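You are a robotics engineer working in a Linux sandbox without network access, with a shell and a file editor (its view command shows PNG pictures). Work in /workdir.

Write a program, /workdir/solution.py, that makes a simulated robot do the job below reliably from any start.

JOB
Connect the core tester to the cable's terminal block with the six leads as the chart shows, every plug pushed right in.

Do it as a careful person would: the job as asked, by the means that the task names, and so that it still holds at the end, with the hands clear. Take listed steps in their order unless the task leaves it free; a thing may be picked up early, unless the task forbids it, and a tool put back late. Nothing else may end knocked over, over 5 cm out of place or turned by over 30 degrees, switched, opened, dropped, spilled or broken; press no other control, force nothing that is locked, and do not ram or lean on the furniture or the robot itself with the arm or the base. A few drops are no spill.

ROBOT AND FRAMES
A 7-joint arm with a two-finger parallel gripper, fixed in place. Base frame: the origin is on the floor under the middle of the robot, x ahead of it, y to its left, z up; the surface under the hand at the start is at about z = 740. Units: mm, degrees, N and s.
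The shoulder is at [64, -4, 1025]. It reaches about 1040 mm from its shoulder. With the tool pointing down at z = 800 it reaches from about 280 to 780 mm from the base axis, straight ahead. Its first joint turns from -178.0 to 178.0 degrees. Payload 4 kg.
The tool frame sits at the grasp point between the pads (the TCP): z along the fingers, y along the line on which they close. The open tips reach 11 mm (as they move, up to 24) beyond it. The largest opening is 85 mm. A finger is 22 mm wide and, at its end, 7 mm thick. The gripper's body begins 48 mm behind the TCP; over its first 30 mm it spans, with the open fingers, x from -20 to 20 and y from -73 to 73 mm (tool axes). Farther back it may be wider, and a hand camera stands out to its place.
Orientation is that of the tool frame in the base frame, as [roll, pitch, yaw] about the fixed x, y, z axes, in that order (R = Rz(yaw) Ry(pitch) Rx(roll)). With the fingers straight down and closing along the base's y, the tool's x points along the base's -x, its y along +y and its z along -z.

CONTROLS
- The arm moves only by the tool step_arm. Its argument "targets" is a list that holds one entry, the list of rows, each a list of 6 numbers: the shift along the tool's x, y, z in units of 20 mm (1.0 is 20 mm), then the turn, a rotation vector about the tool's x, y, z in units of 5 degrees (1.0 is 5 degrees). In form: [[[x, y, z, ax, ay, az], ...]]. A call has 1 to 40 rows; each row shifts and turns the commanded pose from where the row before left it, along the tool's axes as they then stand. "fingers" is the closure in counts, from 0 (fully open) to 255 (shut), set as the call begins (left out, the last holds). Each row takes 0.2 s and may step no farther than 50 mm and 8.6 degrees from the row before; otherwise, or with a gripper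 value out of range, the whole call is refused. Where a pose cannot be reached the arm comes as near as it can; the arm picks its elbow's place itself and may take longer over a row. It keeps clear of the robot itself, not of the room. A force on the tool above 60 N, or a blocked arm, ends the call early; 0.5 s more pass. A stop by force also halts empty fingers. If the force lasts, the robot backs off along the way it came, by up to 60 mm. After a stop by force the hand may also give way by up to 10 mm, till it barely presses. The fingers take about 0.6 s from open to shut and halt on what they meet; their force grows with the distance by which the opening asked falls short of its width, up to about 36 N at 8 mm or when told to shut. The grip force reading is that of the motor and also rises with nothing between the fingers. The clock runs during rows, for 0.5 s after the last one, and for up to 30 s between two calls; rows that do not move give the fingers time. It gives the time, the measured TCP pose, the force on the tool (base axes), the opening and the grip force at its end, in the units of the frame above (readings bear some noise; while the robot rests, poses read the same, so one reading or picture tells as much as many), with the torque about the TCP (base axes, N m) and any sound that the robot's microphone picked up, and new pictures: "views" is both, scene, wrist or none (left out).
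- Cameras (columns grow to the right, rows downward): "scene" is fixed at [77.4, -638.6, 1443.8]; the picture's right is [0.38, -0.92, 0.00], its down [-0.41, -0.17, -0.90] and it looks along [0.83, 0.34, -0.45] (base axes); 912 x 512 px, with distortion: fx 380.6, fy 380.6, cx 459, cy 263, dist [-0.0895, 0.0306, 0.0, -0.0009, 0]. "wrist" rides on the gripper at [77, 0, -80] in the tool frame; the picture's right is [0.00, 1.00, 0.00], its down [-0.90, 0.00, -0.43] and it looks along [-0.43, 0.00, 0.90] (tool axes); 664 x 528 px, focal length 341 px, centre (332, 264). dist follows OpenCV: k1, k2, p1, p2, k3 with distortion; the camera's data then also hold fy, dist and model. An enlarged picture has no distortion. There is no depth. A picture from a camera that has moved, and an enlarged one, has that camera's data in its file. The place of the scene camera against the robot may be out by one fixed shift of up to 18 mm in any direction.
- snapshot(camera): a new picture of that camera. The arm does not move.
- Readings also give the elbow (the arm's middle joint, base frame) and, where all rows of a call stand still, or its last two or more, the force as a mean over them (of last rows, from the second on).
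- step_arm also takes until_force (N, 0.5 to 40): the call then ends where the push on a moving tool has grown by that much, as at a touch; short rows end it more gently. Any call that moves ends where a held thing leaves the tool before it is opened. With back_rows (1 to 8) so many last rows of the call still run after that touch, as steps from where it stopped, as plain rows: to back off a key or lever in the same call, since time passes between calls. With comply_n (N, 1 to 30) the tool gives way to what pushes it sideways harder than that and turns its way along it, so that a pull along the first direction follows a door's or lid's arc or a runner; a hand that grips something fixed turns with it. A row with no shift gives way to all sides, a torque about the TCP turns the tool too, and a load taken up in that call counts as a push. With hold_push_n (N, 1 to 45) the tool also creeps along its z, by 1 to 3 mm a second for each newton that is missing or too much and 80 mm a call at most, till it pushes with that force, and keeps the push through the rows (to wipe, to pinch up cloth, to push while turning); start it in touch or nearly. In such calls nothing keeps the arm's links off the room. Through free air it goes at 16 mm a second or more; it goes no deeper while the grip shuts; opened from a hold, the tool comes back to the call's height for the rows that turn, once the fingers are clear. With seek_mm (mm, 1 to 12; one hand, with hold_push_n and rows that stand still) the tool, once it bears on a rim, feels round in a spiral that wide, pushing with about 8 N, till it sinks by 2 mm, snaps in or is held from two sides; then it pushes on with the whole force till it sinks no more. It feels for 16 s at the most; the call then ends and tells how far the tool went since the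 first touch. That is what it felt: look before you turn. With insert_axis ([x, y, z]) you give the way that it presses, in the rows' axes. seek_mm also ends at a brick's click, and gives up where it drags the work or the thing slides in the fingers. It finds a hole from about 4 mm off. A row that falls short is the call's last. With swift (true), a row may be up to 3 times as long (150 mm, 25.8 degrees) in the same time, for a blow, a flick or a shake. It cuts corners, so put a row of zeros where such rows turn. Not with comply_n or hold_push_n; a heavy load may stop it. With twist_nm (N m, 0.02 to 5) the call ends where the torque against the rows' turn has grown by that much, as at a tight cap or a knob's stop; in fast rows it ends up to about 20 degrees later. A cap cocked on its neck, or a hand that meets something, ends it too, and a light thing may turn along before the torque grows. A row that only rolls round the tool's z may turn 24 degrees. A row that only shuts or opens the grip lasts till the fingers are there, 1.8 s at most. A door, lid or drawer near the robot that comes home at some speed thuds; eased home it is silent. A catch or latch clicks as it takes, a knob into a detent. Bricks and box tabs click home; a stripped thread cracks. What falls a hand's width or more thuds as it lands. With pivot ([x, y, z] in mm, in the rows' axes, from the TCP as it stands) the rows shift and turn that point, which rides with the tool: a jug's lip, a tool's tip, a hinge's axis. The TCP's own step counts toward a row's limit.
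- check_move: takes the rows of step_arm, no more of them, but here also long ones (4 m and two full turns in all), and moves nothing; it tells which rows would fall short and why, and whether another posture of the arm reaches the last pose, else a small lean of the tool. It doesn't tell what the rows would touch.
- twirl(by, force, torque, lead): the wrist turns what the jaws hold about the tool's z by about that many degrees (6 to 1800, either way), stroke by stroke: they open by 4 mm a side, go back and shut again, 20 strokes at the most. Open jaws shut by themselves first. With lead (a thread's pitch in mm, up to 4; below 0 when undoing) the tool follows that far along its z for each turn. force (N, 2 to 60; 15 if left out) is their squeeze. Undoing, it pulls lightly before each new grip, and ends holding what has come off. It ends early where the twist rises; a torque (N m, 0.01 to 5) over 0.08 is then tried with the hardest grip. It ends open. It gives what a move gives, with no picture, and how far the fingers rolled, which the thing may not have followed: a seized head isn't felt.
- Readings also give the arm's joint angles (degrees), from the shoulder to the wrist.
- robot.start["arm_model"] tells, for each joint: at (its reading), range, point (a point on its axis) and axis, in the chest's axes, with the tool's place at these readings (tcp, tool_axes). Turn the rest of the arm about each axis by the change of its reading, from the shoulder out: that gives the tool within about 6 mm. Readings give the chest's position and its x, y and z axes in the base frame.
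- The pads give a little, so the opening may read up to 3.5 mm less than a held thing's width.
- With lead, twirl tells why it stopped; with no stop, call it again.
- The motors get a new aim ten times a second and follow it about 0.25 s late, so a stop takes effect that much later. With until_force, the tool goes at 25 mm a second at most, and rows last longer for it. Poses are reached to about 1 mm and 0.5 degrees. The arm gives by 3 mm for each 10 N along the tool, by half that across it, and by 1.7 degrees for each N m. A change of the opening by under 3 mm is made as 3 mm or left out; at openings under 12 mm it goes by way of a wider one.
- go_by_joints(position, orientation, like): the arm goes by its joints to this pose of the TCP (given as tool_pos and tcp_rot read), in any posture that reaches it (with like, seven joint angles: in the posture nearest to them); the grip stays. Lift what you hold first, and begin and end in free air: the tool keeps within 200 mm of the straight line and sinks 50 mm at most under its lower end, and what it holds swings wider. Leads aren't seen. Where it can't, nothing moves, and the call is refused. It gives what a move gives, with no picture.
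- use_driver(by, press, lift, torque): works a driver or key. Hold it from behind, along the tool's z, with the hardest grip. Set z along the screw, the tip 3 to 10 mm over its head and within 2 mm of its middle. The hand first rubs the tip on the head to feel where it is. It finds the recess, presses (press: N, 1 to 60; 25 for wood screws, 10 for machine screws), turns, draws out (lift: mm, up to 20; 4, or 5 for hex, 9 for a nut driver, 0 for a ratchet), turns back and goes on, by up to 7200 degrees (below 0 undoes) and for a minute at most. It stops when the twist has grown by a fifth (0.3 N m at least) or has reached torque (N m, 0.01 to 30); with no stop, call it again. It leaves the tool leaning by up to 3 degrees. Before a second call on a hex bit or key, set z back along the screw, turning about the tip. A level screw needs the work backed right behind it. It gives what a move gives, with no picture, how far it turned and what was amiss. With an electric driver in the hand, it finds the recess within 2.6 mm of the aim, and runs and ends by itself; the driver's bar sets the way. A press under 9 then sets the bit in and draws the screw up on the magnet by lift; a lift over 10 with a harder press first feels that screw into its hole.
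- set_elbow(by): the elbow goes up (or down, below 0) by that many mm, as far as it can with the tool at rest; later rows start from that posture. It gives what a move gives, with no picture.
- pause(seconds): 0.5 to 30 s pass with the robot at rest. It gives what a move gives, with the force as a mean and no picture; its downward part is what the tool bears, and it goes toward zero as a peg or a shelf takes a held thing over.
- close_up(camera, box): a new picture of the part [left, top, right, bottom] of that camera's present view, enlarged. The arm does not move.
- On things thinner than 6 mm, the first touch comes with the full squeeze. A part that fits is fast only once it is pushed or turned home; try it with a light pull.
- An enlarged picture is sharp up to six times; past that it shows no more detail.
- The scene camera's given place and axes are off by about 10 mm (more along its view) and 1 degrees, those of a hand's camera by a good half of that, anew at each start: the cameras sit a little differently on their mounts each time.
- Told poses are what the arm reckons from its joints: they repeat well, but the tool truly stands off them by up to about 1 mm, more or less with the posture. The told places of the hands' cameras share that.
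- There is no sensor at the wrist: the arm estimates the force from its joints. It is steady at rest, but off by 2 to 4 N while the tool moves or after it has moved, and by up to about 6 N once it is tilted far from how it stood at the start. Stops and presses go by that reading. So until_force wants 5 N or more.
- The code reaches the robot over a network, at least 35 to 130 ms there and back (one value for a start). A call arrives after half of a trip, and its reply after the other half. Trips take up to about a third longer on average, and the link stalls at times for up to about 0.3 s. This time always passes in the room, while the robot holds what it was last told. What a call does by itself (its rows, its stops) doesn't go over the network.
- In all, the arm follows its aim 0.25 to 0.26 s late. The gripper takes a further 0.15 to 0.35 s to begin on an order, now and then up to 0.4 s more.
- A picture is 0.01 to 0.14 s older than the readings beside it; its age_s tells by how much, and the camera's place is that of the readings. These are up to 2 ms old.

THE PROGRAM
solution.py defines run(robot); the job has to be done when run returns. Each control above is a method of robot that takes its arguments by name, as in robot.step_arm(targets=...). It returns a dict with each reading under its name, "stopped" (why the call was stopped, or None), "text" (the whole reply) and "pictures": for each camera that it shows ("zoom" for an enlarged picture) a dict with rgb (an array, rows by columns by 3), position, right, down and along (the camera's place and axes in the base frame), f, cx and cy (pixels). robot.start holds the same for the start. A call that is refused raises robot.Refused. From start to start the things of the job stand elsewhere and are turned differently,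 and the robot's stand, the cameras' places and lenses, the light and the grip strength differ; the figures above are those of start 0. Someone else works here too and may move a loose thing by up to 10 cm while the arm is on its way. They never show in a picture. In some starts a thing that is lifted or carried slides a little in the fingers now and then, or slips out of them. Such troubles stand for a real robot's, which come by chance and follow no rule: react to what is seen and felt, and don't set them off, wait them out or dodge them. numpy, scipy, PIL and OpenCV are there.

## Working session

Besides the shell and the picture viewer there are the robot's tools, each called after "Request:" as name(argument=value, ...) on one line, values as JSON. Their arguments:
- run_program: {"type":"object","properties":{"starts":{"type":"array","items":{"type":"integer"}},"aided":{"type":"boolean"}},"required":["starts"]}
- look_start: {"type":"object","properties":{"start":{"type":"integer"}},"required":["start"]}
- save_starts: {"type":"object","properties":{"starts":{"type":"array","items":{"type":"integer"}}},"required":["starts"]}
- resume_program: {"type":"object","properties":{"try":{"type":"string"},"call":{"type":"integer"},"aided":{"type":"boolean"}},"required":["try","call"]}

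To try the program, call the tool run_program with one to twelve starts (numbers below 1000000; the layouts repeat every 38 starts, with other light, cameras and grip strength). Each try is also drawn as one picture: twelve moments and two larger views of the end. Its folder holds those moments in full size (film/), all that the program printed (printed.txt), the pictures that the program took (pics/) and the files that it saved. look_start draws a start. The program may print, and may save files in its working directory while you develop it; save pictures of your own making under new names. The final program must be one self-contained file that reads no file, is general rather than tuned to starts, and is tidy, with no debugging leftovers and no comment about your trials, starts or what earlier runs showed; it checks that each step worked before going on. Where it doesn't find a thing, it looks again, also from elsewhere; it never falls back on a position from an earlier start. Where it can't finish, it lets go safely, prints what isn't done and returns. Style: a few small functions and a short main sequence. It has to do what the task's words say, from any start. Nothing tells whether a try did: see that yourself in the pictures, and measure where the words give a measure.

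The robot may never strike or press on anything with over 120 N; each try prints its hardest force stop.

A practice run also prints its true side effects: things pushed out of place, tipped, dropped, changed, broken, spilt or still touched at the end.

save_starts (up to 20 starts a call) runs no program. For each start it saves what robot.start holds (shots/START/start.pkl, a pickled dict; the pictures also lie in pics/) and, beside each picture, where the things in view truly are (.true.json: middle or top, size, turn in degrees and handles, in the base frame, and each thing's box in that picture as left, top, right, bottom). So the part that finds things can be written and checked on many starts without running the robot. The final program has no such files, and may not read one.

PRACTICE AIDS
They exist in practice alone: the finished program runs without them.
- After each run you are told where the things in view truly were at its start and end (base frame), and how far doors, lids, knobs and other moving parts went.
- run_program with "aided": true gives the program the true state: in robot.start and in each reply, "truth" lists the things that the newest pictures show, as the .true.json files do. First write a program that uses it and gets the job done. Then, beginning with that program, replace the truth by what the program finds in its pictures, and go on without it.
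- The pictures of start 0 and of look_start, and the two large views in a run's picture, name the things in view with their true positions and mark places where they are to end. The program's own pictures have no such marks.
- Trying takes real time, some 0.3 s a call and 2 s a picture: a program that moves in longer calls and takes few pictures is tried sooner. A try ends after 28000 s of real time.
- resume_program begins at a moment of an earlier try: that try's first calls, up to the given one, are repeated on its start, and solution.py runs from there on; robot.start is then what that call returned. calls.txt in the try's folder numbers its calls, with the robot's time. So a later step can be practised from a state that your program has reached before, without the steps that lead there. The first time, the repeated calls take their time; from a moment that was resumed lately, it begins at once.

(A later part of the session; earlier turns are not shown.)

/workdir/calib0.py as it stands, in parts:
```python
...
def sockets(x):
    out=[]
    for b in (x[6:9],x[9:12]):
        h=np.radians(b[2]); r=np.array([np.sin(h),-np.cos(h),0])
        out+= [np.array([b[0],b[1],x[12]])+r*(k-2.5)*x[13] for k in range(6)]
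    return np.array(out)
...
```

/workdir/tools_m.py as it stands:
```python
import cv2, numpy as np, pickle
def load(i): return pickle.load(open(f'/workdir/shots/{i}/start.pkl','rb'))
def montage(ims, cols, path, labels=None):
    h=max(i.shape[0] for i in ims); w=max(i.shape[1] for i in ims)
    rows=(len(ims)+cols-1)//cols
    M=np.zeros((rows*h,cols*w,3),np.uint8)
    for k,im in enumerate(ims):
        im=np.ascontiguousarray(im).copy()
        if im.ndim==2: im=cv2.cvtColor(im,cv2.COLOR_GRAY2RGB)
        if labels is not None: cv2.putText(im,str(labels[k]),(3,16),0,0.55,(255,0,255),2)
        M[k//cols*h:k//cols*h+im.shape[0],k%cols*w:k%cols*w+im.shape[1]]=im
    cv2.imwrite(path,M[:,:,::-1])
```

View /workdir/tmp/a.png

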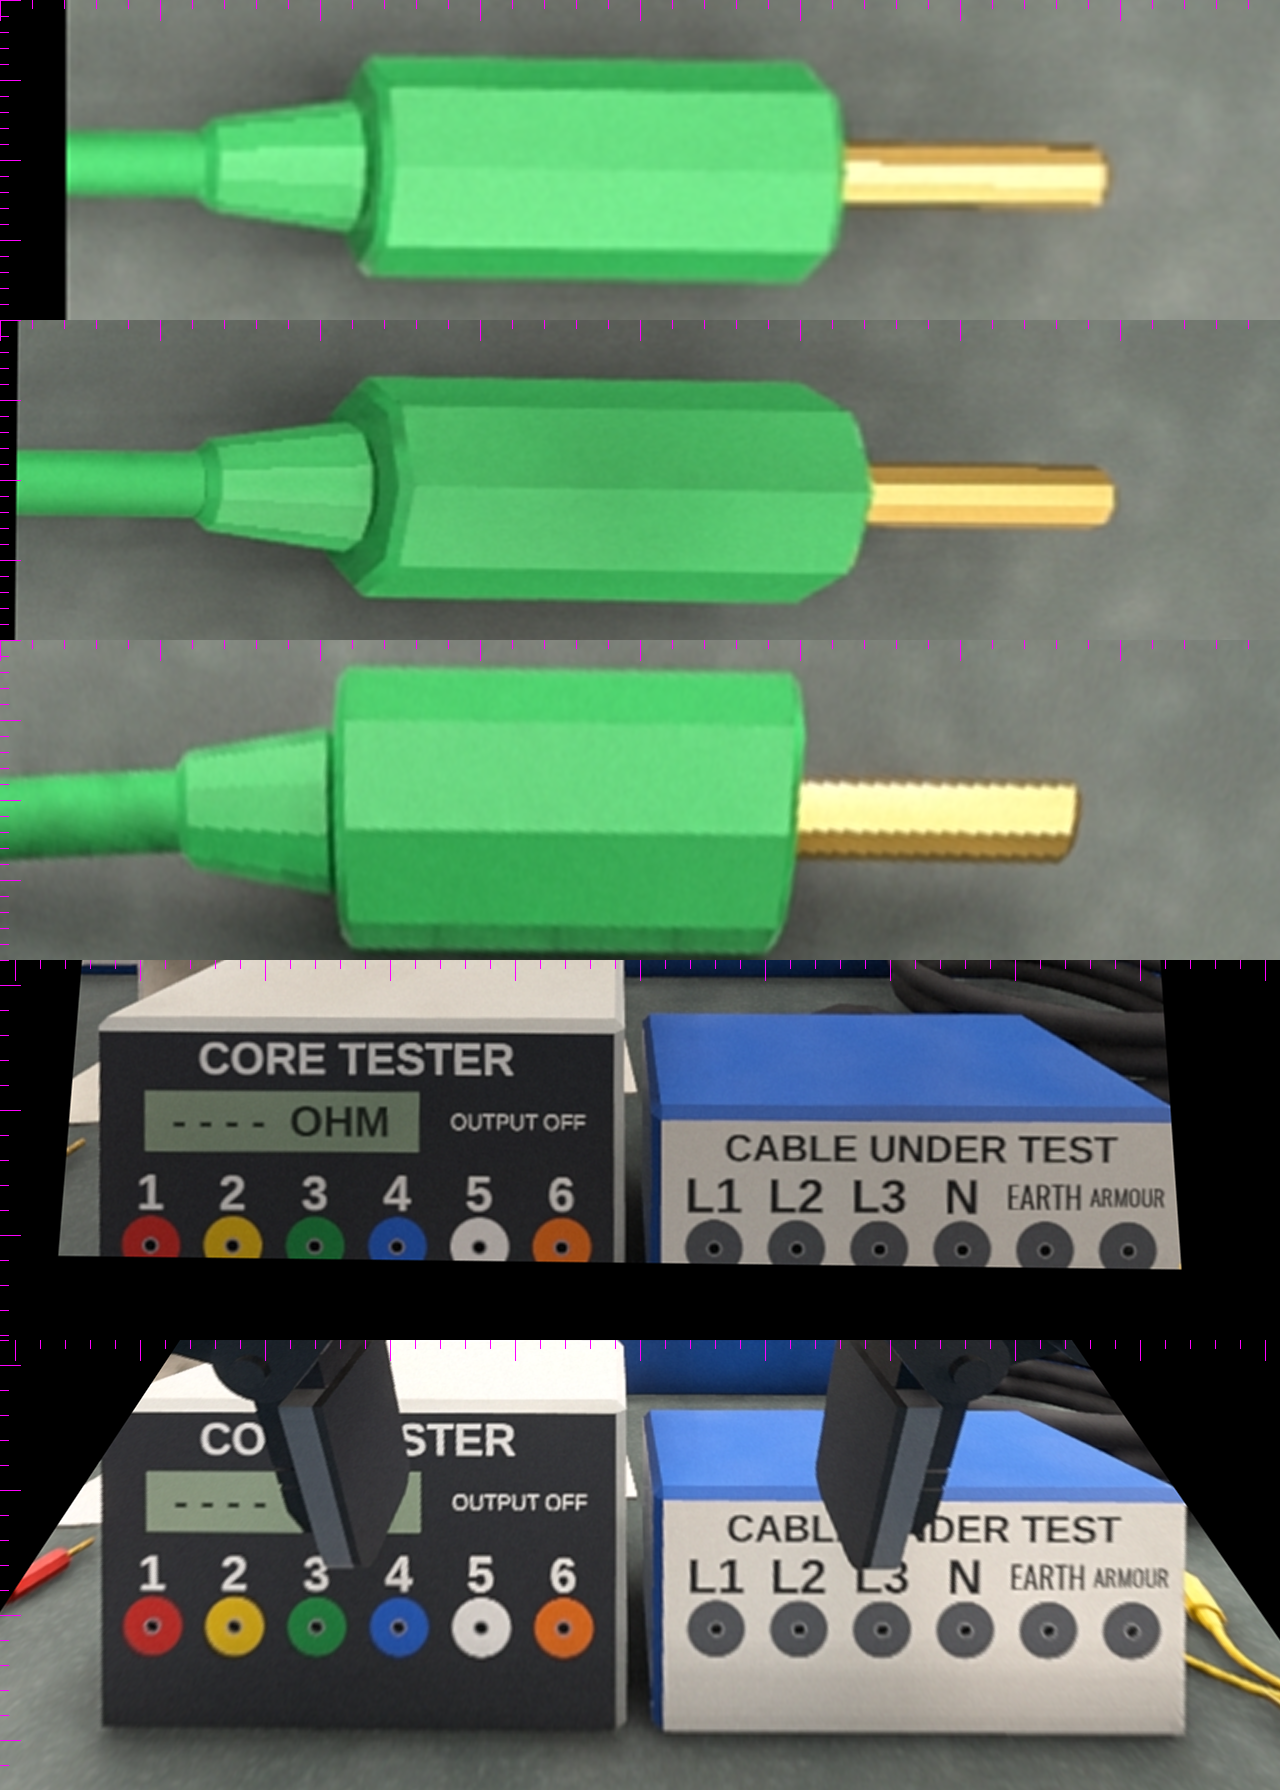

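```bash
cd /workdir; df -h /workdir | tail -1; mkdir -p parts; cat > parts/p1_base.py <<'E'
"""Connect the core tester to the cable's terminal block with the six leads.

Units are mm, degrees and N. The hand's attitude is a heading (the way a held plug
points, counted on through full turns of the wrist) and a tilt (fingers leaning forward).
"""
from dataclasses import dataclass, replace

import cv2
import numpy as np
from scipy.optimize import least_squares, minimize
from scipy.spatial.transform import Rotation

# The chart: lead colour -> (tester socket, terminal of the cable).
CHART = {"red": (1, "L2"), "yellow": (2, "L1"), "green": (3, "EARTH"),
         "blue": (4, "N"), "white": (5, "ARMOUR"), "orange": (6, "L3")}
TERMINALS = ["L1", "L2", "L3", "N", "EARTH", "ARMOUR"]
COLOURS = list(CHART)

BENCH = 740.0
SOCKET_Z, SOCKET_PITCH, RING_RADIUS = BENCH + 45, 33.0, 11.5
UP = np.array([0.0, 0.0, 1.0])

SHOULDER = np.array([60.0, 0.0, 1025.0])
UPPER_ARM, FOREARM, WRIST_TO_TCP = 421.0, 314.4, 309.5
CAMERA_IN_TOOL = np.array([77.0, 0.0, -80.0])


class GiveUp(Exception):
    """The job cannot go on."""


# ---------------------------------------------------------------- geometry

def ahead(heading):
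    return np.array([np.cos(np.radians(heading)), np.sin(np.radians(heading)), 0.0])


def bearing(v):
    return float(np.degrees(np.arctan2(v[1], v[0])))


def wrap(angle):
    return (angle + 180.0) % 360.0 - 180.0


def unit(v):
    return v / np.linalg.norm(v, axis=-1, keepdims=True)


def tool_axes(heading, tilt):
    s, c = np.sin(np.radians(tilt)), np.cos(np.radians(tilt))
    f = ahead(heading)
    return np.column_stack([-f * c - UP * s, ahead(heading + 90), f * s - UP * c])


@dataclass
class Pose:
    """A pose of the hand."""
    at: np.ndarray
    heading: float
    tilt: float

    @property
    def axes(self):
        return tool_axes(self.heading, self.tilt)

    def shifted(self, by):
        return replace(self, at=self.at + by)

    def towards(self, other, part):
        return Pose(self.at + (other.at - self.at) * part,
                    self.heading + (other.heading - self.heading) * part,
                    self.tilt + (other.tilt - self.tilt) * part)


def elbow_swing(pose):
    """How far the elbow must swing out to keep the wrist joints in range (inf: no reach)."""
    axes = pose.axes
    span = pose.at - WRIST_TO_TCP * axes[:, 2] - SHOULDER
    length = np.linalg.norm(span)
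    if not 275 < length < UPPER_ARM + FOREARM - 12 or np.hypot(*span[:2]) < 170:
        return np.inf
    along = span / length
    side = unit(np.cross(UP, along))
    swings = np.arange(-60.0, 61.0, 5.0)
    s, c = np.sin(np.radians(swings))[:, None], np.cos(np.radians(swings))[:, None]
    hinge = side * c + np.cross(along, side) * s
    foot = (length ** 2 + UPPER_ARM ** 2 - FOREARM ** 2) / (2 * length)
    fore = unit(span - along * foot - np.cross(along, hinge) * np.sqrt(UPPER_ARM ** 2 - foot ** 2))
    bend = unit(np.cross(fore, axes[:, 2]) + 1e-9 * hinge)
    fifth = np.degrees(np.arctan2((np.cross(bend, hinge) * fore).sum(1), (bend * hinge).sum(1)))
    seventh = np.degrees(np.arctan2(np.cross(bend, axes[:, 1]) @ axes[:, 2], -bend @ axes[:, 1]))
    nominal = 180 + pose.heading - (bearing(pose.at) + wrap(bearing(span) - bearing(pose.at)))
    roll = nominal + wrap(fifth + seventh - nominal)
    fifth = wrap(2 * fifth) / 2
    fits = (np.abs(roll - fifth) < 168) & (fore @ axes[:, 2] > -0.4)
    return np.abs(swings[fits]).min() if fits.any() else np.inf


# ---------------------------------------------------------------- hand and camera

class View:
    """A picture of the hand camera, with the mount's error taken out."""

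    def __init__(self, picture, mount):
        self.picture, self.rgb = picture, picture["rgb"]
        self.f, self.centre = picture["f"], np.array([picture["cx"], picture["cy"]]) - 0.5
        told = np.column_stack([picture[k] for k in ("right", "down", "along")])
        self.at = picture["position"] + told @ mount[:3]
        self.axes = told @ Rotation.from_rotvec(mount[3:6], degrees=True).as_matrix()

    def project(self, points):
        local = (points - self.at) @ self.axes
        return local[..., :2] / np.maximum(local[..., 2:], 1.0) * self.f + self.centre

    def rays(self, pixels):
        flat = (np.asarray(pixels, float) - self.centre) / self.f
        return np.concatenate([flat, np.ones_like(flat[..., :1])], -1) @ self.axes.T

    def on_plane(self, pixels, point, normal=UP):
        rays = self.rays(pixels)
        return self.at + rays * (((point - self.at) @ normal) / (rays @ normal))[..., None]

    def sample(self, points, image=None):
        """The picture's values at a grid of points in space."""
        pixels = self.project(points).astype(np.float32)
        return cv2.remap(self.rgb if image is None else image, pixels[..., 0], pixels[..., 1],
                         cv2.INTER_LINEAR)


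class Hand:
    """Moves the arm to absolute poses and keeps track of the commanded one."""

    def __init__(self, robot):
        self.robot, self.reading = robot, robot.start
        self.mount, self.opening = np.zeros(6), 85.0
        joints = self.reading["joint angles"]
        self.pose = Pose(self.at, bearing(self.at) + joints[4] + joints[6] - 180, 0.0)
        self.adopt_reading()

    @property
    def at(self):
        return np.array(self.reading["tool_pos"], float)

    @property
    def axes(self):
        return Rotation.from_euler("xyz", self.reading["tcp_rot"], degrees=True).as_matrix()

    @property
    def force(self):
        return np.array(self.reading.get("mean force", self.reading["ft_force"]), float)

    def adopt_reading(self):
        heading = self.pose.heading + wrap(bearing(self.axes[:, 1]) - 90 - self.pose.heading)
        tilt = np.degrees(np.arcsin(self.axes[:, 2] @ ahead(heading)))
        self.pose, self.aim = Pose(self.at, heading, tilt), self.axes

    def move(self, *poses, speed=150.0, opening=None, **guards):
        """Go through the poses in straight lines. False where a stop ended the move."""
        if opening is not None:
            self.opening = opening
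        path = []
        for start, end in zip((self.pose,) + poses, poses):
            turn = np.hypot(end.heading - start.heading, end.tilt - start.tilt)
            count = int(max(np.linalg.norm(end.at - start.at) / (0.2 * speed), turn / 7.0)) + 1
            path += [start.towards(end, k / count) for k in range(1, count + 1)]
        return self.follow(path + [path[-1]], **guards)

    def follow(self, path, **guards):
        fingers = int(np.clip(round((86.5 - self.opening) * 2.93), 0, 255)) if self.opening else 255
        for first in range(0, len(path), 40):
            rows, begin = [], self.pose
            for pose in path[first:first + 40]:
                turn = Rotation.from_matrix(self.aim.T @ pose.axes).as_rotvec(degrees=True)
                rows.append([*((pose.at - self.pose.at) @ self.aim / 20).tolist(), *(turn / 5).tolist()])
                self.pose, self.aim = pose, pose.axes
            self.reading = self.robot.step_arm(targets=[rows], fingers=fingers, **guards)
            if self.reading["stopped"] or "out of reach" in self.reading["text"]:
                self.pose = max([begin] + path[first:first + 40], key=self.likeness)
                self.adopt_reading()
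                return False
        return True

    def likeness(self, pose):
        return -np.linalg.norm(pose.at - self.at) - 100 * np.linalg.norm(pose.axes - self.axes)

    def reach(self, *poses, within=1.5, **options):
        """A move through free air that ends with the measured pose on the last one."""
        arrived = self.move(*poses, **options)
        for _ in range(3):
            turn = Rotation.from_matrix(self.axes.T @ poses[-1].axes).magnitude()
            if not arrived or (np.linalg.norm(self.at - poses[-1].at) < within and turn < 0.02):
                break
            self.adopt_reading()
            arrived = self.move(poses[-1], speed=50)
        return arrived

    def grip(self, opening):
        self.opening = opening
        self.follow([self.pose] * 4)
        return self.reading["grip_width"]

    def look(self, box=None):
        if box is None:
            return View(self.robot.snapshot(camera="wrist")["pictures"]["wrist"], self.mount)
        reply = self.robot.close_up(camera="wrist", box=[int(v) for v in box])
        return View(reply["pictures"]["zoom"], self.mount)


E
cat > parts/p2_boxes.py <<'E'
# ---------------------------------------------------------------- colours

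HUES = {"red": (-20, 12), "orange": (12, 35), "yellow": (35, 68), "green": (95, 170), "blue": (198, 245)}


def colour_masks(rgb, grey):
    """A mask for each lead colour; grey is the picture's colour of the bench."""
    hue, sat, val = cv2.split(cv2.cvtColor(np.float32(rgb * (grey.mean() / grey)), cv2.COLOR_RGB2HSV))
    vivid = (sat > 0.36) & (val > 45)
    masks = {name: vivid & ((hue - low) % 360 < high - low) for name, (low, high) in HUES.items()}
    masks["white"] = (sat < 0.2) & (val > min(1.4 * grey.mean(), 232))
    return masks


def edge_field(image, blur, floor):
    """Each pixel's edge strength (0 to 1) and direction, as the cosine and sine of twice its angle."""
    smooth = cv2.GaussianBlur(np.float32(image), (0, 0), blur)
    gx, gy = (cv2.Sobel(smooth, -1, *d, scale=blur / 3.2) for d in ((1, 0), (0, 1)))
    xx, yy, xy = (gx * gx).sum(2), (gy * gy).sum(2), (gx * gy).sum(2)
    return np.dstack([xx - yy, 2 * xy]) / (xx + yy + floor ** 2)[..., None]


# ---------------------------------------------------------------- tester and terminal block

@dataclass
class Panel:
    """The front of a box: the middle of its row of sockets and the way plugs go in."""
    at: np.ndarray
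    heading: float

    def point(self, forward=0.0, left=0.0, up=0.0):
        return (self.at + np.multiply.outer(forward, ahead(self.heading))
                + np.multiply.outer(left, ahead(self.heading + 90)) + np.multiply.outer(up, UP))

    def local(self, points):
        return (points - self.at) @ np.column_stack([ahead(self.heading), ahead(self.heading + 90), UP])

    def socket(self, index):
        return self.point(left=(2.5 - index) * SOCKET_PITCH)


def spot_tester(view):
    """The tester's panel from its row of coloured rings, or None."""
    masks = colour_masks(view.rgb, np.full(3, 110.0))
    spots = {}
    for name in HUES:
        _, _, stats, centres = cv2.connectedComponentsWithStats(np.uint8(masks[name]))
        small = (stats[:, 4] > 25) & (stats[:, 2:4].max(1) < 60) & (view.rays(centres)[:, 2] < -0.2)
        spots[COLOURS.index(name)] = view.on_plane(centres[small], UP * SOCKET_Z)
    best, best_score = None, 3.0
    for left, right in ((0, 3), (1, 5), (0, 5), (1, 3), (0, 2), (2, 5)):
        for a in spots[left]:
            for b in spots[right]:
                step = (b - a) / (right - left)
                if abs(np.linalg.norm(step) - SOCKET_PITCH) > 3:
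                    continue
                panel = Panel(a + step * (2.5 - left), bearing(step) + 90)
                misses = [np.linalg.norm(seen - panel.socket(k), axis=1).min(initial=99) for k, seen in spots.items()]
                below = view.sample(panel.point(left=np.linspace(-80, 80, 17)[None], up=-24.0))
                score = np.clip(1.1 - (np.array(misses) / 8) ** 2, 0, None).sum()
                if score > best_score and np.median(below) < 110 and panel.local(view.at)[0] < -50:
                    best, best_score = panel, score
    return best


def ring_scores(view, panel, half_width, half_height, step):
    """How well a socket's ring fits, on a grid over the panel's plane."""
    margin = 14
    across = np.arange(-half_width - margin, half_width + margin + step / 2, step)
    down = np.arange(-half_height - margin, half_height + margin + step / 2, step)
    field = edge_field(view.sample(panel.point(left=-across[None], up=-down[:, None])), 0.5 / step + 0.5, 25)
    x, y = np.meshgrid(*[np.arange(-margin, margin + step / 2, step)] * 2)
    weight = np.exp(-0.5 * ((np.hypot(x, y) - RING_RADIUS) / max(0.4, 0.7 * step)) ** 2)
    angle = 2 * np.arctan2(y, x)
    ring = np.dstack([weight * np.cos(angle), weight * np.sin(angle)]) / weight.sum()
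    return cv2.matchTemplate(field, np.float32(ring), cv2.TM_CCORR)


def spot_row(view, guess, turns, half_width, half_height):
    """The panel near the guess whose six rings fit the picture best, and that fit."""
    best = (0.0, guess)
    pitch = int(SOCKET_PITCH)
    for turn in turns:
        panel = Panel(guess.at, guess.heading + turn)
        scores = ring_scores(view, panel, half_width + 2.5 * pitch, half_height, 1.0)
        rings = np.stack([scores[:, k * pitch:k * pitch + 2 * half_width + 1] for k in range(6)])
        total = np.sqrt(np.clip(rings, 0, None)).mean(0) ** 2
        row, column = np.unravel_index(total.argmax(), total.shape)
        if total.max() > best[0]:
            pixel = view.project(panel.point(left=half_width - column, up=half_height - row))
            best = (total.max(), Panel(view.on_plane(pixel, panel.at), panel.heading))
    return best


def sight_ring(view, panel, index, within=7):
    """The pixel of a socket's middle, or None where its ring does not show whole."""
    centre = Panel(panel.socket(index), panel.heading)
    scores = ring_scores(view, centre, within, within, 0.25)
    fine = cv2.resize(scores, None, fx=5, fy=5, interpolation=cv2.INTER_CUBIC)
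    down, right = (np.array(np.unravel_index(fine.argmax(), fine.shape)) - 2) / 20 - within
    return view.project(centre.point(left=-right, up=-down)) if scores.max() > 0.5 else None


def finger_midline(view):
    """A pixel on the line between the shut fingers, found by their symmetry."""
    band = np.float32(view.rgb[330:400]).mean(2)
    band = np.minimum(band / np.median(band[:, 310:354]), 1.5)
    columns = np.arange(302.0, 362.0, 0.25)
    offsets, rows = np.meshgrid(np.arange(1.0, 45.0), np.arange(70.0))

    def side(u):
        return cv2.remap(band, np.float32(u), np.float32(rows), cv2.INTER_LINEAR)

    unlike = [np.abs(side(u + offsets) - side(u - offsets)).mean() for u in columns]
    return np.array([columns[int(np.argmin(unlike))], 365.0])


def adjust(mount, panels, sightings, midline):
    """Fit the camera's mount and both panels to all sightings of sockets."""
    def unpack(x):
        return x[:6], [Panel(np.array([*x[k:k + 2], SOCKET_Z]), x[k + 2]) for k in (6, 9)]

    def misfit(x):
        mount, panels = unpack(x)
        errors = [mount[:3] / 4, mount[3:] / 0.5]
        for picture, which, index, pixel in sightings:
            view, socket = View(picture, mount), panels[which].socket(index)
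            errors.append((view.project(socket) - pixel) / view.f * np.linalg.norm(socket - view.at) / 0.6)
        picture, pixel, at, axes = midline
        seam = View(picture, mount).on_plane(pixel, at + 11 * axes[:, 0], axes[:, 0])
        return np.concatenate(errors + [[(seam - at) @ axes[:, 1] / 0.08]])

    start = np.concatenate([mount] + [[*p.at[:2], p.heading] for p in panels])
    fit = least_squares(misfit, start, loss="soft_l1")
    return *unpack(fit.x), 0.6 * float(np.median(np.abs(fit.fun[6:])))


def easiest(hand, pose, limit=35.0):
    """The pose in that turn of the wrist which suits it best, or None where none reaches."""
    turns = [replace(pose, heading=hand.pose.heading + wrap(pose.heading - hand.pose.heading) + k)
             for k in (0, -360, 360)]
    return next((p for p in turns if elbow_swing(p) <= limit), None)


def search_tester(hand):
    """Sweep the camera over the bench till the tester shows."""
    start = bearing(hand.at)
    side = -25 if hand.pose.heading < start - 1 and elbow_swing(Pose(hand.at, start - 25, 0)) < 30 else -335
    for radius, height in ((430, 1030), (340, 1080)):
        for azimuth in sorted(range(-100, 126, 25), key=lambda a: abs(a - 35) + abs(a - start) / 3):
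            here = bearing(hand.at)
            arc = np.linspace(here, azimuth, int(abs(azimuth - here) / 30) + 2)[1:]
            hand.reach(*[Pose(ahead(a) * radius + UP * height, a + side, 15.0) for a in arc], speed=200)
            tester = spot_tester(hand.look())
            if tester:
                return tester
    raise GiveUp("the tester was not found")


def find_panels(hand):
    """Find the tester and the block, and calibrate the hand camera on their sockets."""
    hand.grip(85.0)
    tester = search_tester(hand)
    for back, left in ((150, -113), (130, -200), (190, -150)):
        pose = easiest(hand, Pose(tester.point(-back, left, 170), tester.heading, 30.0), 60)
        if pose and hand.reach(pose):
            view = hand.look()
            fit, tester = spot_row(view, tester, range(-6, 7, 2), 14, 12)
            beside = Panel(tester.point(left=-228.0), tester.heading)
            block_fit, block = spot_row(view, beside, range(-14, 15, 2), 30, 40)
            if min(fit, block_fit) > 0.3:
                return calibrate(hand, [tester, block])
    raise GiveUp("the terminal block was not found")


def calibrate(hand, panels):
    sightings = []
    for which, back, up, turn, tilt in ((1, 110, 150, 0, 20), (1, 40, 150, 30, 0), (1, 60, 100, 0, 20),
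                                        (0, 60, 100, 0, 20), (0, 50, 170, -30, 0), (0, 130, 110, 0, 40)):
        panel = panels[which]
        pose = Pose(panel.at - back * ahead(panel.heading + turn) + up * UP, panel.heading + turn, tilt)
        pose.heading = hand.pose.heading + wrap(pose.heading - hand.pose.heading)
        if elbow_swing(pose) > 45:
            pose = Pose(panel.at - back * ahead(panel.heading - turn) + up * UP, pose.heading - 2 * turn, tilt)
        hand.reach(pose)
        view = hand.look()
        sightings += [(view.picture, w, k, pixel) for w in (0, 1) for k in range(6)
                      if (pixel := sight_ring(view, panels[w], k)) is not None]
    hand.reach(replace(pose.shifted(40 * UP - 40 * ahead(pose.heading)), tilt=0.0))
    hand.grip(0.0)
    view = hand.look()
    hand.mount, panels, error = adjust(hand.mount, panels, sightings,
                                       (view.picture, finger_midline(view), hand.at, hand.axes))
    seen = [sum(s[1] == which for s in sightings) for which in (0, 1)]
    print("calibrated", seen, round(error, 2), hand.mount.round(2), panels)
    if min(seen) < 6 or error > 1.0:
        raise GiveUp("the sockets could not be measured")
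    return panels


E
cat > parts/dev.py <<'E'


# ---- development wrapper
import pickle, time as _time
class _Spy:
    def __init__(s, robot):
        s._r=robot; s.start=robot.start; s.Refused=robot.Refused; s.log=[]; s.t0=_time.time(); s.rec('start',{},robot.start)
    def rec(s,name,kw,r):
        d={k:v for k,v in r.items() if k!='pictures'}
        d['pictures']={c:{k:(v if k!='rgb' else cv2.imencode('.jpg',v,[1,97,cv2.IMWRITE_JPEG_SAMPLING_FACTOR,cv2.IMWRITE_JPEG_SAMPLING_FACTOR_444])[1]) for k,v in p.items()} for c,p in r.get('pictures',{}).items()}
        s.log.append((name,kw,d))
        if name=='step_arm':
            odd=[f'{k}: {v}'[:110] for k,v in r.items() if k not in ('stopped','text','time_s','tool_pos','tcp_rot','ft_force','torque','grip_width','grasp_force','joint angles','elbow','chest position','chest axes','truth','pictures','mean force') and 'joints allow' not in k]
            print(f"      #{len(s.log)-1} t{r['time_s']} n{len(kw['targets'][0])}",r['tool_pos'],r['tcp_rot'],'F',r['ft_force'],'w',r['grip_width'],'J',[round(j) for j in r['joint angles']],*odd)
    def __getattr__(s,name):
        f=getattr(s._r,name)
        def g(**kw):
            r=f(**kw); s.rec(name,kw,r); return r
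        return g
NOTES=[]
def note(tag,**kw): NOTES.append((len(SPY.log)-1,tag,kw))
_run=run
def run(robot):
    global SPY
    SPY=_Spy(robot)
    try: _run(SPY)
    finally:
        pickle.dump((SPY.log,NOTES),open('log.pkl','wb')); print('real',round(_time.time()-SPY.t0))
E
cat > t1.py <<'E'
from tools_m import *
exec(open('parts/p1_base.py').read()+open('parts/p2_boxes.py').read())
np.set_printoptions(suppress=True,precision=1,linewidth=200)
for i in range(38):
    s=load(i); v=View(s['pictures']['wrist'],np.zeros(6)); t=spot_tester(v)
    class R: start=s
    h=Hand(R)
    print(i,t and (t.at,round(t.heading)),round(h.pose.heading),round(bearing(h.at)),elbow_swing(h.pose),end=' | ')
print()
for r in (450,550,650,750):
  for tilt in (0,18,35):
    print(r,tilt,[elbow_swing(Pose(np.array([r+60,0,790.]),rel,tilt)) for rel in range(-20,70,10)])
L=pickle.load(open('runs/004_start0/log.pkl','rb'))
P={t:list(r['pictures'].values())[0] for t,r,_ in L}
print(finger_midline(View(P['h'],np.zeros(6))))
v=View(P['d'],np.zeros(6)); t=spot_tester(v); print(t)
import time; t0=time.time()
print(spot_row(v,t,range(-6,7,2),14,12)); print(spot_row(v,Panel(t.point(left=-228.),t.heading),range(-14,15,2),30,40),time.time()-t0)
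print([sight_ring(v,t,k) for k in range(6)],time.time()-t0)
E
python3 t1.py | sed 's/np.float64//g; s/array//g'
```

```text
/dev/vda        252G  1.7G   80G   3% /
0 (([609.9, 366.6, 785. ]), 0) 0 42 0.0 | 1 (([414.8, 603.3, 785. ]), 47) 0 37 0.0 | 2 (([575.9, 175.9, 785. ]), -1) -360 -40 0.0 | 3 None 0 6 10.0 | 4 (([388.8, 547.8, 785. ]), 46) 0 63 0.0 | 5 None -360 -37 0.0 | 6 (([383.1, 546.3, 785. ]), 45) 0 66 0.0 | 7 (([430. , 513.4, 785. ]), 44) 0 66 0.0 | 8 (([566.9, 215.8, 785. ]), 0) 0 19 0.0 | 9 (([357.6, 523. , 785. ]), 45) 0 58 0.0 | 10 None 0 2 15.0 | 11 (([361.6, 586.1, 785. ]), 46) 0 76 0.0 | 12 (([564.7, 166. , 785. ]), 0) 0 25 0.0 | 13 (([664.6, 212.2, 785. ]), 0) 0 2 15.0 | 14 None -360 -2 15.0 | 15 (([315.4, 549.1, 785. ]), 45) 0 69 0.0 | 16 None 0 7 10.0 | 17 (([352.8, 505.4, 785. ]), 46) 0 18 0.0 | 18 (([550.2,  96.4, 785. ]), 0) -360 -43 0.0 | 19 None -360 -37 0.0 | 20 None -360 -31 0.0 | 21 (([416.8, 512.5, 785. ]), 45) 0 79 0.0 | 22 (([563.9,  74.6, 785. ]), 0) -360 -30 0.0 | 23 None -360 -33 0.0 | 24 (([359.2, 503.3, 785. ]), 44) 0 29 0.0 | 25 (([357. , 505.9, 785. ]), 44) 0 46 0.0 | 26 (([611. , 257.1, 785. ]), 0) 0 29 0.0 | 27 None 0 1 15.0 | 28 (([561.4, 115.8, 785. ]), 0) -360 -13 0.0 | 29 (([319.8, 547.7, 785. ]), 45) 0 56 0.0 | 30 (([389.2, 554.3, 785. ]), 45) 0 76 0.0 | 31 (([560.4, 167.9, 785. ]), 0) 0 9 5.0 | 32 (([552.4, 113.8, 785. ]), 0) -360 -14 0.0 | 33 (([472.3, 553.2, 785. ]), 45) 0 71 0.0 | 34 None 0 20 0.0 | 35 (([602.8, 259.8, 785. ]), -1) 0 42 0.0 | 36 (([558.9, 164.2, 785. ]), 1) 0 -2 20.0 | 37 (([398. , 477.1, 785. ]), 44) 0 48 0.0 | 
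450 0 [(0.0), (5.0), (10.0), (20.0), (25.0), (35.0), (55.0), inf, inf]
450 18 [(0.0), (0.0), (5.0), (10.0), (15.0), (25.0), (45.0), inf, inf]
450 35 [(10.0), (10.0), inf, (10.0), (5.0), (0.0), (0.0), (25.0), (50.0)]
550 0 [(0.0), (5.0), (15.0), (25.0), (40.0), (60.0), inf, inf, inf]
550 18 [(0.0), (0.0), (5.0), (15.0), (25.0), (40.0), inf, inf, inf]
550 35 [(15.0), (10.0), (5.0), (0.0), (0.0), (0.0), (20.0), (40.0), (50.0)]
650 0 [(0.0), (5.0), (25.0), (45.0), inf, inf, inf, inf, inf]
650 18 [(0.0), (0.0), (10.0), (25.0), (40.0), inf, inf, inf, inf]
650 35 [(0.0), (10.0), (5.0), (0.0), (10.0), (25.0), (35.0), (45.0), (50.0)]
750 0 [inf, inf, inf, inf, inf, inf, inf, inf, inf]
750 18 [(0.0), (0.0), (20.0), (45.0), inf, inf, inf, inf, inf]
750 35 [(0.0), (0.0), (5.0), (20.0), (45.0), (45.0), (50.0), (50.0), (55.0)]
[338.5 365. ]
Panel(at=([608.9, 365.9, 785. ]), heading=-0.23563567029850674)
(np.float32(0.88302344), Panel(at=([608.8, 365.9, 785. ]), heading=-0.23563567029850674))
(np.float32(0.9451361), Panel(at=([606.7, 140.7, 785. ]), heading=-0.23563567029850674)) 0.07512807846069336
[([577.7, 299.7]), ([534.4, 299.6]), ([491. , 299.5]), ([447.8, 299.3]), ([405. , 299.3]), ([362. , 299.2])] 0.10425186157226562
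```

```bash
cd /workdir; cat > t2.py <<'E'
from tools_m import *
exec(open('parts/p1_base.py').read()+open('parts/p2_boxes.py').read())
np.set_printoptions(suppress=True,precision=0,linewidth=200)
L=pickle.load(open('runs/004_start0/log.pkl','rb'))
P={t:list(r['pictures'].values())[0] for t,r,_ in L}
sc=load(0)['pictures']['scene']
def sray(sc,uv):
    K=np.array([[sc['f'],0,sc['cx']],[0,sc['fy'],sc['cy']],[0,0,1]])
    x=cv2.undistortPoints(np.array([[uv]],float),K,sc['dist'])[0,0]
    return sc['position'],unit(sc['right']*x[0]+sc['down']*x[1]+sc['along'])
def tri(*rs):
    A=sum(np.eye(3)-np.outer(d,d) for o,d in rs); b=sum((np.eye(3)-np.outer(d,d))@o for o,d in rs); X=np.linalg.solve(A,b)
    return X,[round(np.linalg.norm(np.cross(X-o,d))) for o,d in rs]
e=View(P['e'],np.array([-1.1,1.57,1.27,-.11,-.378,.118]))
for s,w in (((282,283),(321,196)),((298,189),(335,393)),((197,181),(628,397))):
    print(tri(sray(sc,s),(e.at,unit(e.rays(w)))))
# orthophotos of the bench plane from the scene cameras, in the boxes' frame
ims=[];ids=[]
for i in (0,2,4,7,11,12,15,21,24,29,32,37):
    s=load(i); t=spot_tester(View(s['pictures']['wrist'],np.zeros(6))); o=Panel(t.point(left=-113.),round(t.heading/45)*45.)
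    U,V=np.meshgrid(np.arange(600,-400,-2.5),np.arange(750,-750,-2.5),indexing='ij')
    X=o.point(U,V,-45.); sc=s['pictures']['scene']; c=(X-sc['position'])@np.column_stack([sc['right'],sc['down'],sc['along']])
    K=np.array([[sc['f'],0,sc['cx']],[0,sc['fy'],sc['cy']],[0,0,1]])
    uv=cv2.projectPoints(c.reshape(-1,3),np.zeros(3),np.zeros(3),K,sc['dist'])[0].reshape(*U.shape,2).astype(np.float32)
    im=cv2.remap(sc['rgb'],uv[...,0],uv[...,1],cv2.INTER_LINEAR)
    for u in range(-400,601,100):
        for v in range(-700,701,100): cv2.circle(im,(int((750-v)/2.5),int((600-u)/2.5)),3 if u==0 and v==0 else 1,(255,0,255),-1)
    ims.append(im); ids.append(i)
montage(ims,3,'tmp/a.png',ids)
E
python3 t2.py
```

```text
(array([795., 247., 869.]), [6, 6])
(array([ 939.,  259., 1134.]), [2, 2])
(array([ 896.,  680., 1132.]), [2, 2])
```

View /workdir/tmp/a.png

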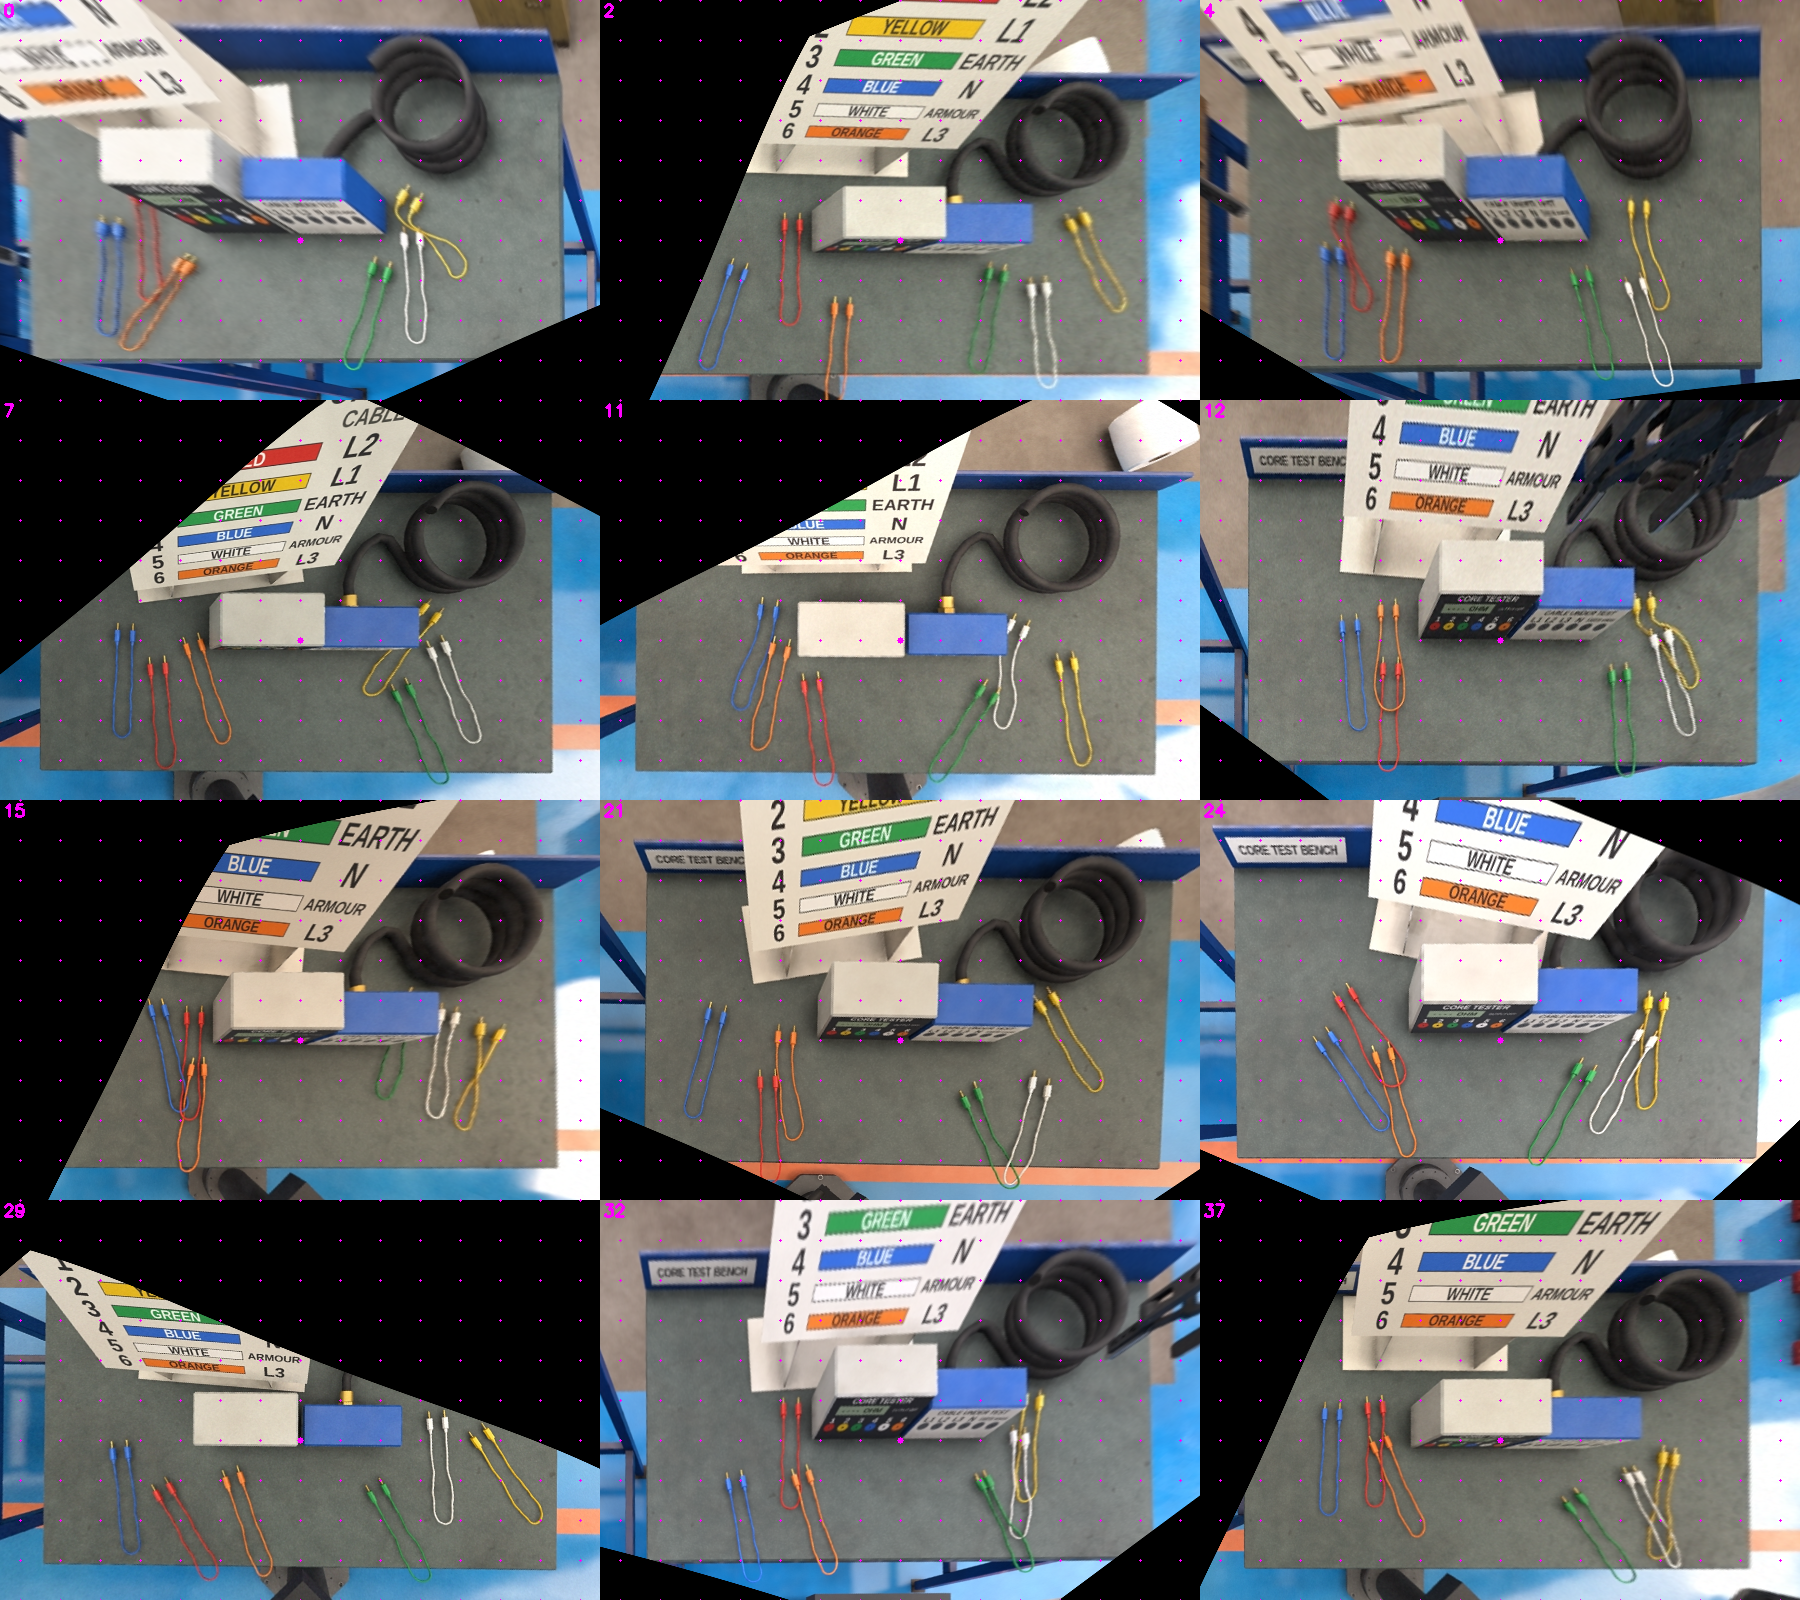

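```bash
cd /workdir; cat > parts/p3_world.py <<'E'
# ---------------------------------------------------------------- room for the hand

def finger_reach(opening):
    """How far the fingertips stand beyond the TCP."""
    return 24.0 - 13.0 * (opening / 85.0) ** 2.2


def hand_balls(opening):
    """The hand as balls in the tool frame, a row of x, y, z and radius for each."""
    half, tip = opening / 2, finger_reach(opening)
    knuckle = 58 + opening / 9
    half_hand = [(x, half + 3.7, tip - back, 3.7) for x in (-7.5, 0, 7.5) for back in (3.7, 10)]
    half_hand += [(x, half + 7, tip - back, 7) for x in (-4, 4) for back in (17, 26, 35)]
    half_hand += [(x, half + 9 - (half - 4) * s, tip - 47 - 52 * s, 8) for x in (-12, 12) for s in (0, 0.3, 0.6)]
    half_hand += [(0, (half + 26) * (1 - s) + knuckle * s, (tip - 52) * (1 - s) - 66 * s, 10) for s in (0, 0.33, 0.66, 1)]
    half_hand += [(0, 22, -68, 21), (0, 42, -72, 14)]
    balls = half_hand + [(x, -y, z, r) for x, y, z, r in half_hand]
    balls += [(0, 0, -68, 21), (0, 0, -112, 40), (84, 0, -95, 32), (55, 0, -165, 48)]
    return np.array(balls + [(0, 0, -z, 48) for z in (150, 200, 250, 310)])


class Bench:
    """The bench in the frame of the two boxes: what stands on it and where the hand fits."""
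    FRONT, BACK, SIDE = -310.0, 390.0, 640.0
    COIL, COIL_RADIUS, COIL_HEIGHT = np.array([245.0, -310.0]), 128.0, 85.0
    # Tester, block, cable tail, chart foot, chart (twice) and back rim, as low and high corners.
    SOLIDS = np.array([[[0, 5, -9], [115, 221, 136]], [[0, -221, -9], [92, -5, 101]],
                       [[90, -230, -9], [260, -90, 70]], [[125, -50, -9], [390, 400, 12]],
                       [[135, -70, 0], [390, 440, 260]], [[190, -70, 0], [390, 450, 420]],
                       [[385, -650, -9], [420, 650, 90]]], float)

    def __init__(self, tester, block):
        self.panels = tester, block
        self.frame = Panel((tester.at + block.at) / 2 - (SOCKET_Z - BENCH) * UP,
                           bearing(tester.at - block.at) - 90)
        self.plugged = {}

    def socket(self, colour, end):
        """The socket for a lead's end (0 at the tester, 1 at the block), as a panel of its own."""
        number, terminal = CHART[colour]
        panel = self.panels[end]
        return Panel(panel.socket(TERMINALS.index(terminal) if end else number - 1), panel.heading)

    def distance(self, points, with_plugs=True):
        """How far points are from everything that stands on the bench."""
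        local = self.frame.local(points)
        solids = list(self.SOLIDS)
        for colour, end in self.plugged if with_plugs else ():
            middle = self.frame.local(self.socket(colour, end).at)
            solids.append([middle + [-40, -7, -7], middle + [0, 7, 7]])
        low, high = np.moveaxis(np.array(solids), 1, 0)
        beyond = np.maximum(low - local[..., None, :], local[..., None, :] - high)
        to_solids = np.linalg.norm(np.maximum(beyond, 0), axis=-1) + np.minimum(beyond.max(-1), 0)
        to_coil = np.maximum(np.linalg.norm(local[..., :2] - self.COIL, axis=-1) - self.COIL_RADIUS,
                             local[..., 2] - self.COIL_HEIGHT)
        return np.minimum(to_solids.min(-1), to_coil)

    def clearance(self, pose, opening):
        balls = hand_balls(opening)
        centres = pose.at + balls[:, :3] @ pose.axes.T
        camera_gap = (centres[:, 2] - balls[:, 3])[balls[:, 3] > 30].min() - BENCH
        return min((self.distance(centres) - balls[:, 3]).min(), camera_gap)

    def in_sight(self, points, eye):
        parts = np.linspace(0.02, 1, 40) ** 2
        return self.distance(points[..., None, :] + (eye - points)[..., None, :] * parts[:, None], False).min(-1) > 0


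def route_is_free(bench, poses, opening, margin):
    for start, end in zip(poses, poses[1:]):
        count = int(max(np.linalg.norm(end.at - start.at) / 20, abs(end.heading - start.heading) / 12)) + 1
        for pose in (start.towards(end, k / count) for k in range(1, count + 1)):
            if elbow_swing(pose) > 50 or bench.clearance(pose, opening) < margin:
                return False
    return True


def travel(hand, bench, goal, opening):
    """Take the empty hand to a pose, by the first of a few routes that is free."""
    def raised(pose, height):
        return pose.shifted(UP * max(height - pose.at[2], 0))

    def hub(pose):
        local = bench.frame.local(pose.at)
        at = bench.frame.point(min(local[0], -130), local[1])
        return Pose(ahead(bearing(at)) * np.clip(np.hypot(*at[:2]), 430, 520) + UP * 960, pose.heading, 10.0)

    start = hand.pose
    lift, over = raised(start, BENCH + 130), raised(goal, BENCH + 130)
    turned = [replace(hub(start), heading=h) for h in (start.heading, bearing(hub(start).at) - 180)]
    routes = ([lift, over], [lift, raised(start, 950), raised(goal, 950)], [lift, hub(start), hub(goal), over],
              [lift, *turned, replace(hub(goal), heading=bearing(hub(goal).at) - 180), hub(goal), over])
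    widest = max(opening, hand.opening)
    route = next((r for r in routes if route_is_free(bench, r, widest, 12)), routes[-1])
    if lift.at[2] > start.at[2] + 1:
        hand.move(lift)
    return hand.reach(*route[1:], goal, speed=200, opening=opening)


def viewpoint(hand, bench, target, distances, shun=None):
    """A pose from which the camera has the target in the free upper part of its picture."""
    options = []
    for turn in range(-120, 121, 15):
        for tilt in (0.0, 10.0, 20.0, 32.0):
            for distance in distances:
                heading = bench.frame.heading + turn
                axes = tool_axes(heading, tilt)
                eye = target - distance * axes @ [-0.26, 0, 0.966]
                cost = abs(turn) / 60 + tilt / 12 + distances.index(distance)
                if shun is not None:
                    cost += 5 * np.exp(-np.linalg.norm(eye - shun, axis=-1) / (0.3 * distance)).sum()
                options.append((cost, eye, Pose(eye - axes @ CAMERA_IN_TOOL, heading, tilt)))
    best, best_cost = None, np.inf
    around = target + 30 * np.array([[0, 0, 0], [1, 0, 0], [-1, 0, 0], [0, 1, 0], [0, -1, 0]])
    around = around[bench.distance(around, False) > 6]
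    for cost, eye, pose in sorted(options, key=lambda option: option[0]):
        if cost < best_cost and bench.clearance(pose, 40) > 20 and (pose := easiest(hand, pose, 25)):
            cost += abs(pose.heading - hand.pose.heading) / 120 + 10 * (~bench.in_sight(around, eye)).sum() / max(len(around), 1)
            if cost < best_cost:
                best, best_cost = pose, cost
    return best


E
cat > parts/x_data.py <<'E'
def run(robot):
    hand=Hand(robot)
    bench=Bench(*find_panels(hand))
    note('bench',mount=hand.mount,panels=[(p.at,p.heading) for p in bench.panels])
    spots=[(-170,330),(0,400),(20,270),(-150,0),(-170,-330),(0,-400),(20,-270)]
    if hand.pose.heading<-180: spots=spots[::-1]
    T={}
    for u,v in spots:
        pose=viewpoint(hand,bench,bench.frame.point(u,v),[340,280,220])
        print('view',u,v,pose)
        if pose is None: continue
        travel(hand,bench,pose,40); hand.look(); note('survey',u=u,v=v)
        for t in SPY.log[-1][2].get('truth',[]):
            if 'plug' in t['name']: T[tuple(t['centre'])]=t
    rng=np.random.default_rng(int(hand.at[0]*10))
    n=0; done=set()
    for t in rng.permutation(list(T.values())):
        if t['name'] in done or n>=4: continue
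        pose=easiest(hand,Pose(np.array(t['centre'])-12*ahead(t['yaw']+90)+UP*85,t['yaw']+90,18.),20)
        if pose is None or bench.clearance(pose,30)<15 or abs(pose.heading-hand.pose.heading)>150: continue
        n+=1; done.add(t['name'])
        travel(hand,bench,pose,30); hand.look([207,130,457,330]); note('close',t=t)
E
cat > mk.sh <<'E'
#!/bin/bash
cd /workdir; cat parts/p[0-9]*.py $1 parts/dev.py > solution.py; python3 -m py_compile solution.py
E
chmod +x mk.sh; ./mk.sh parts/x_data.py
```

```text
(no output)
```

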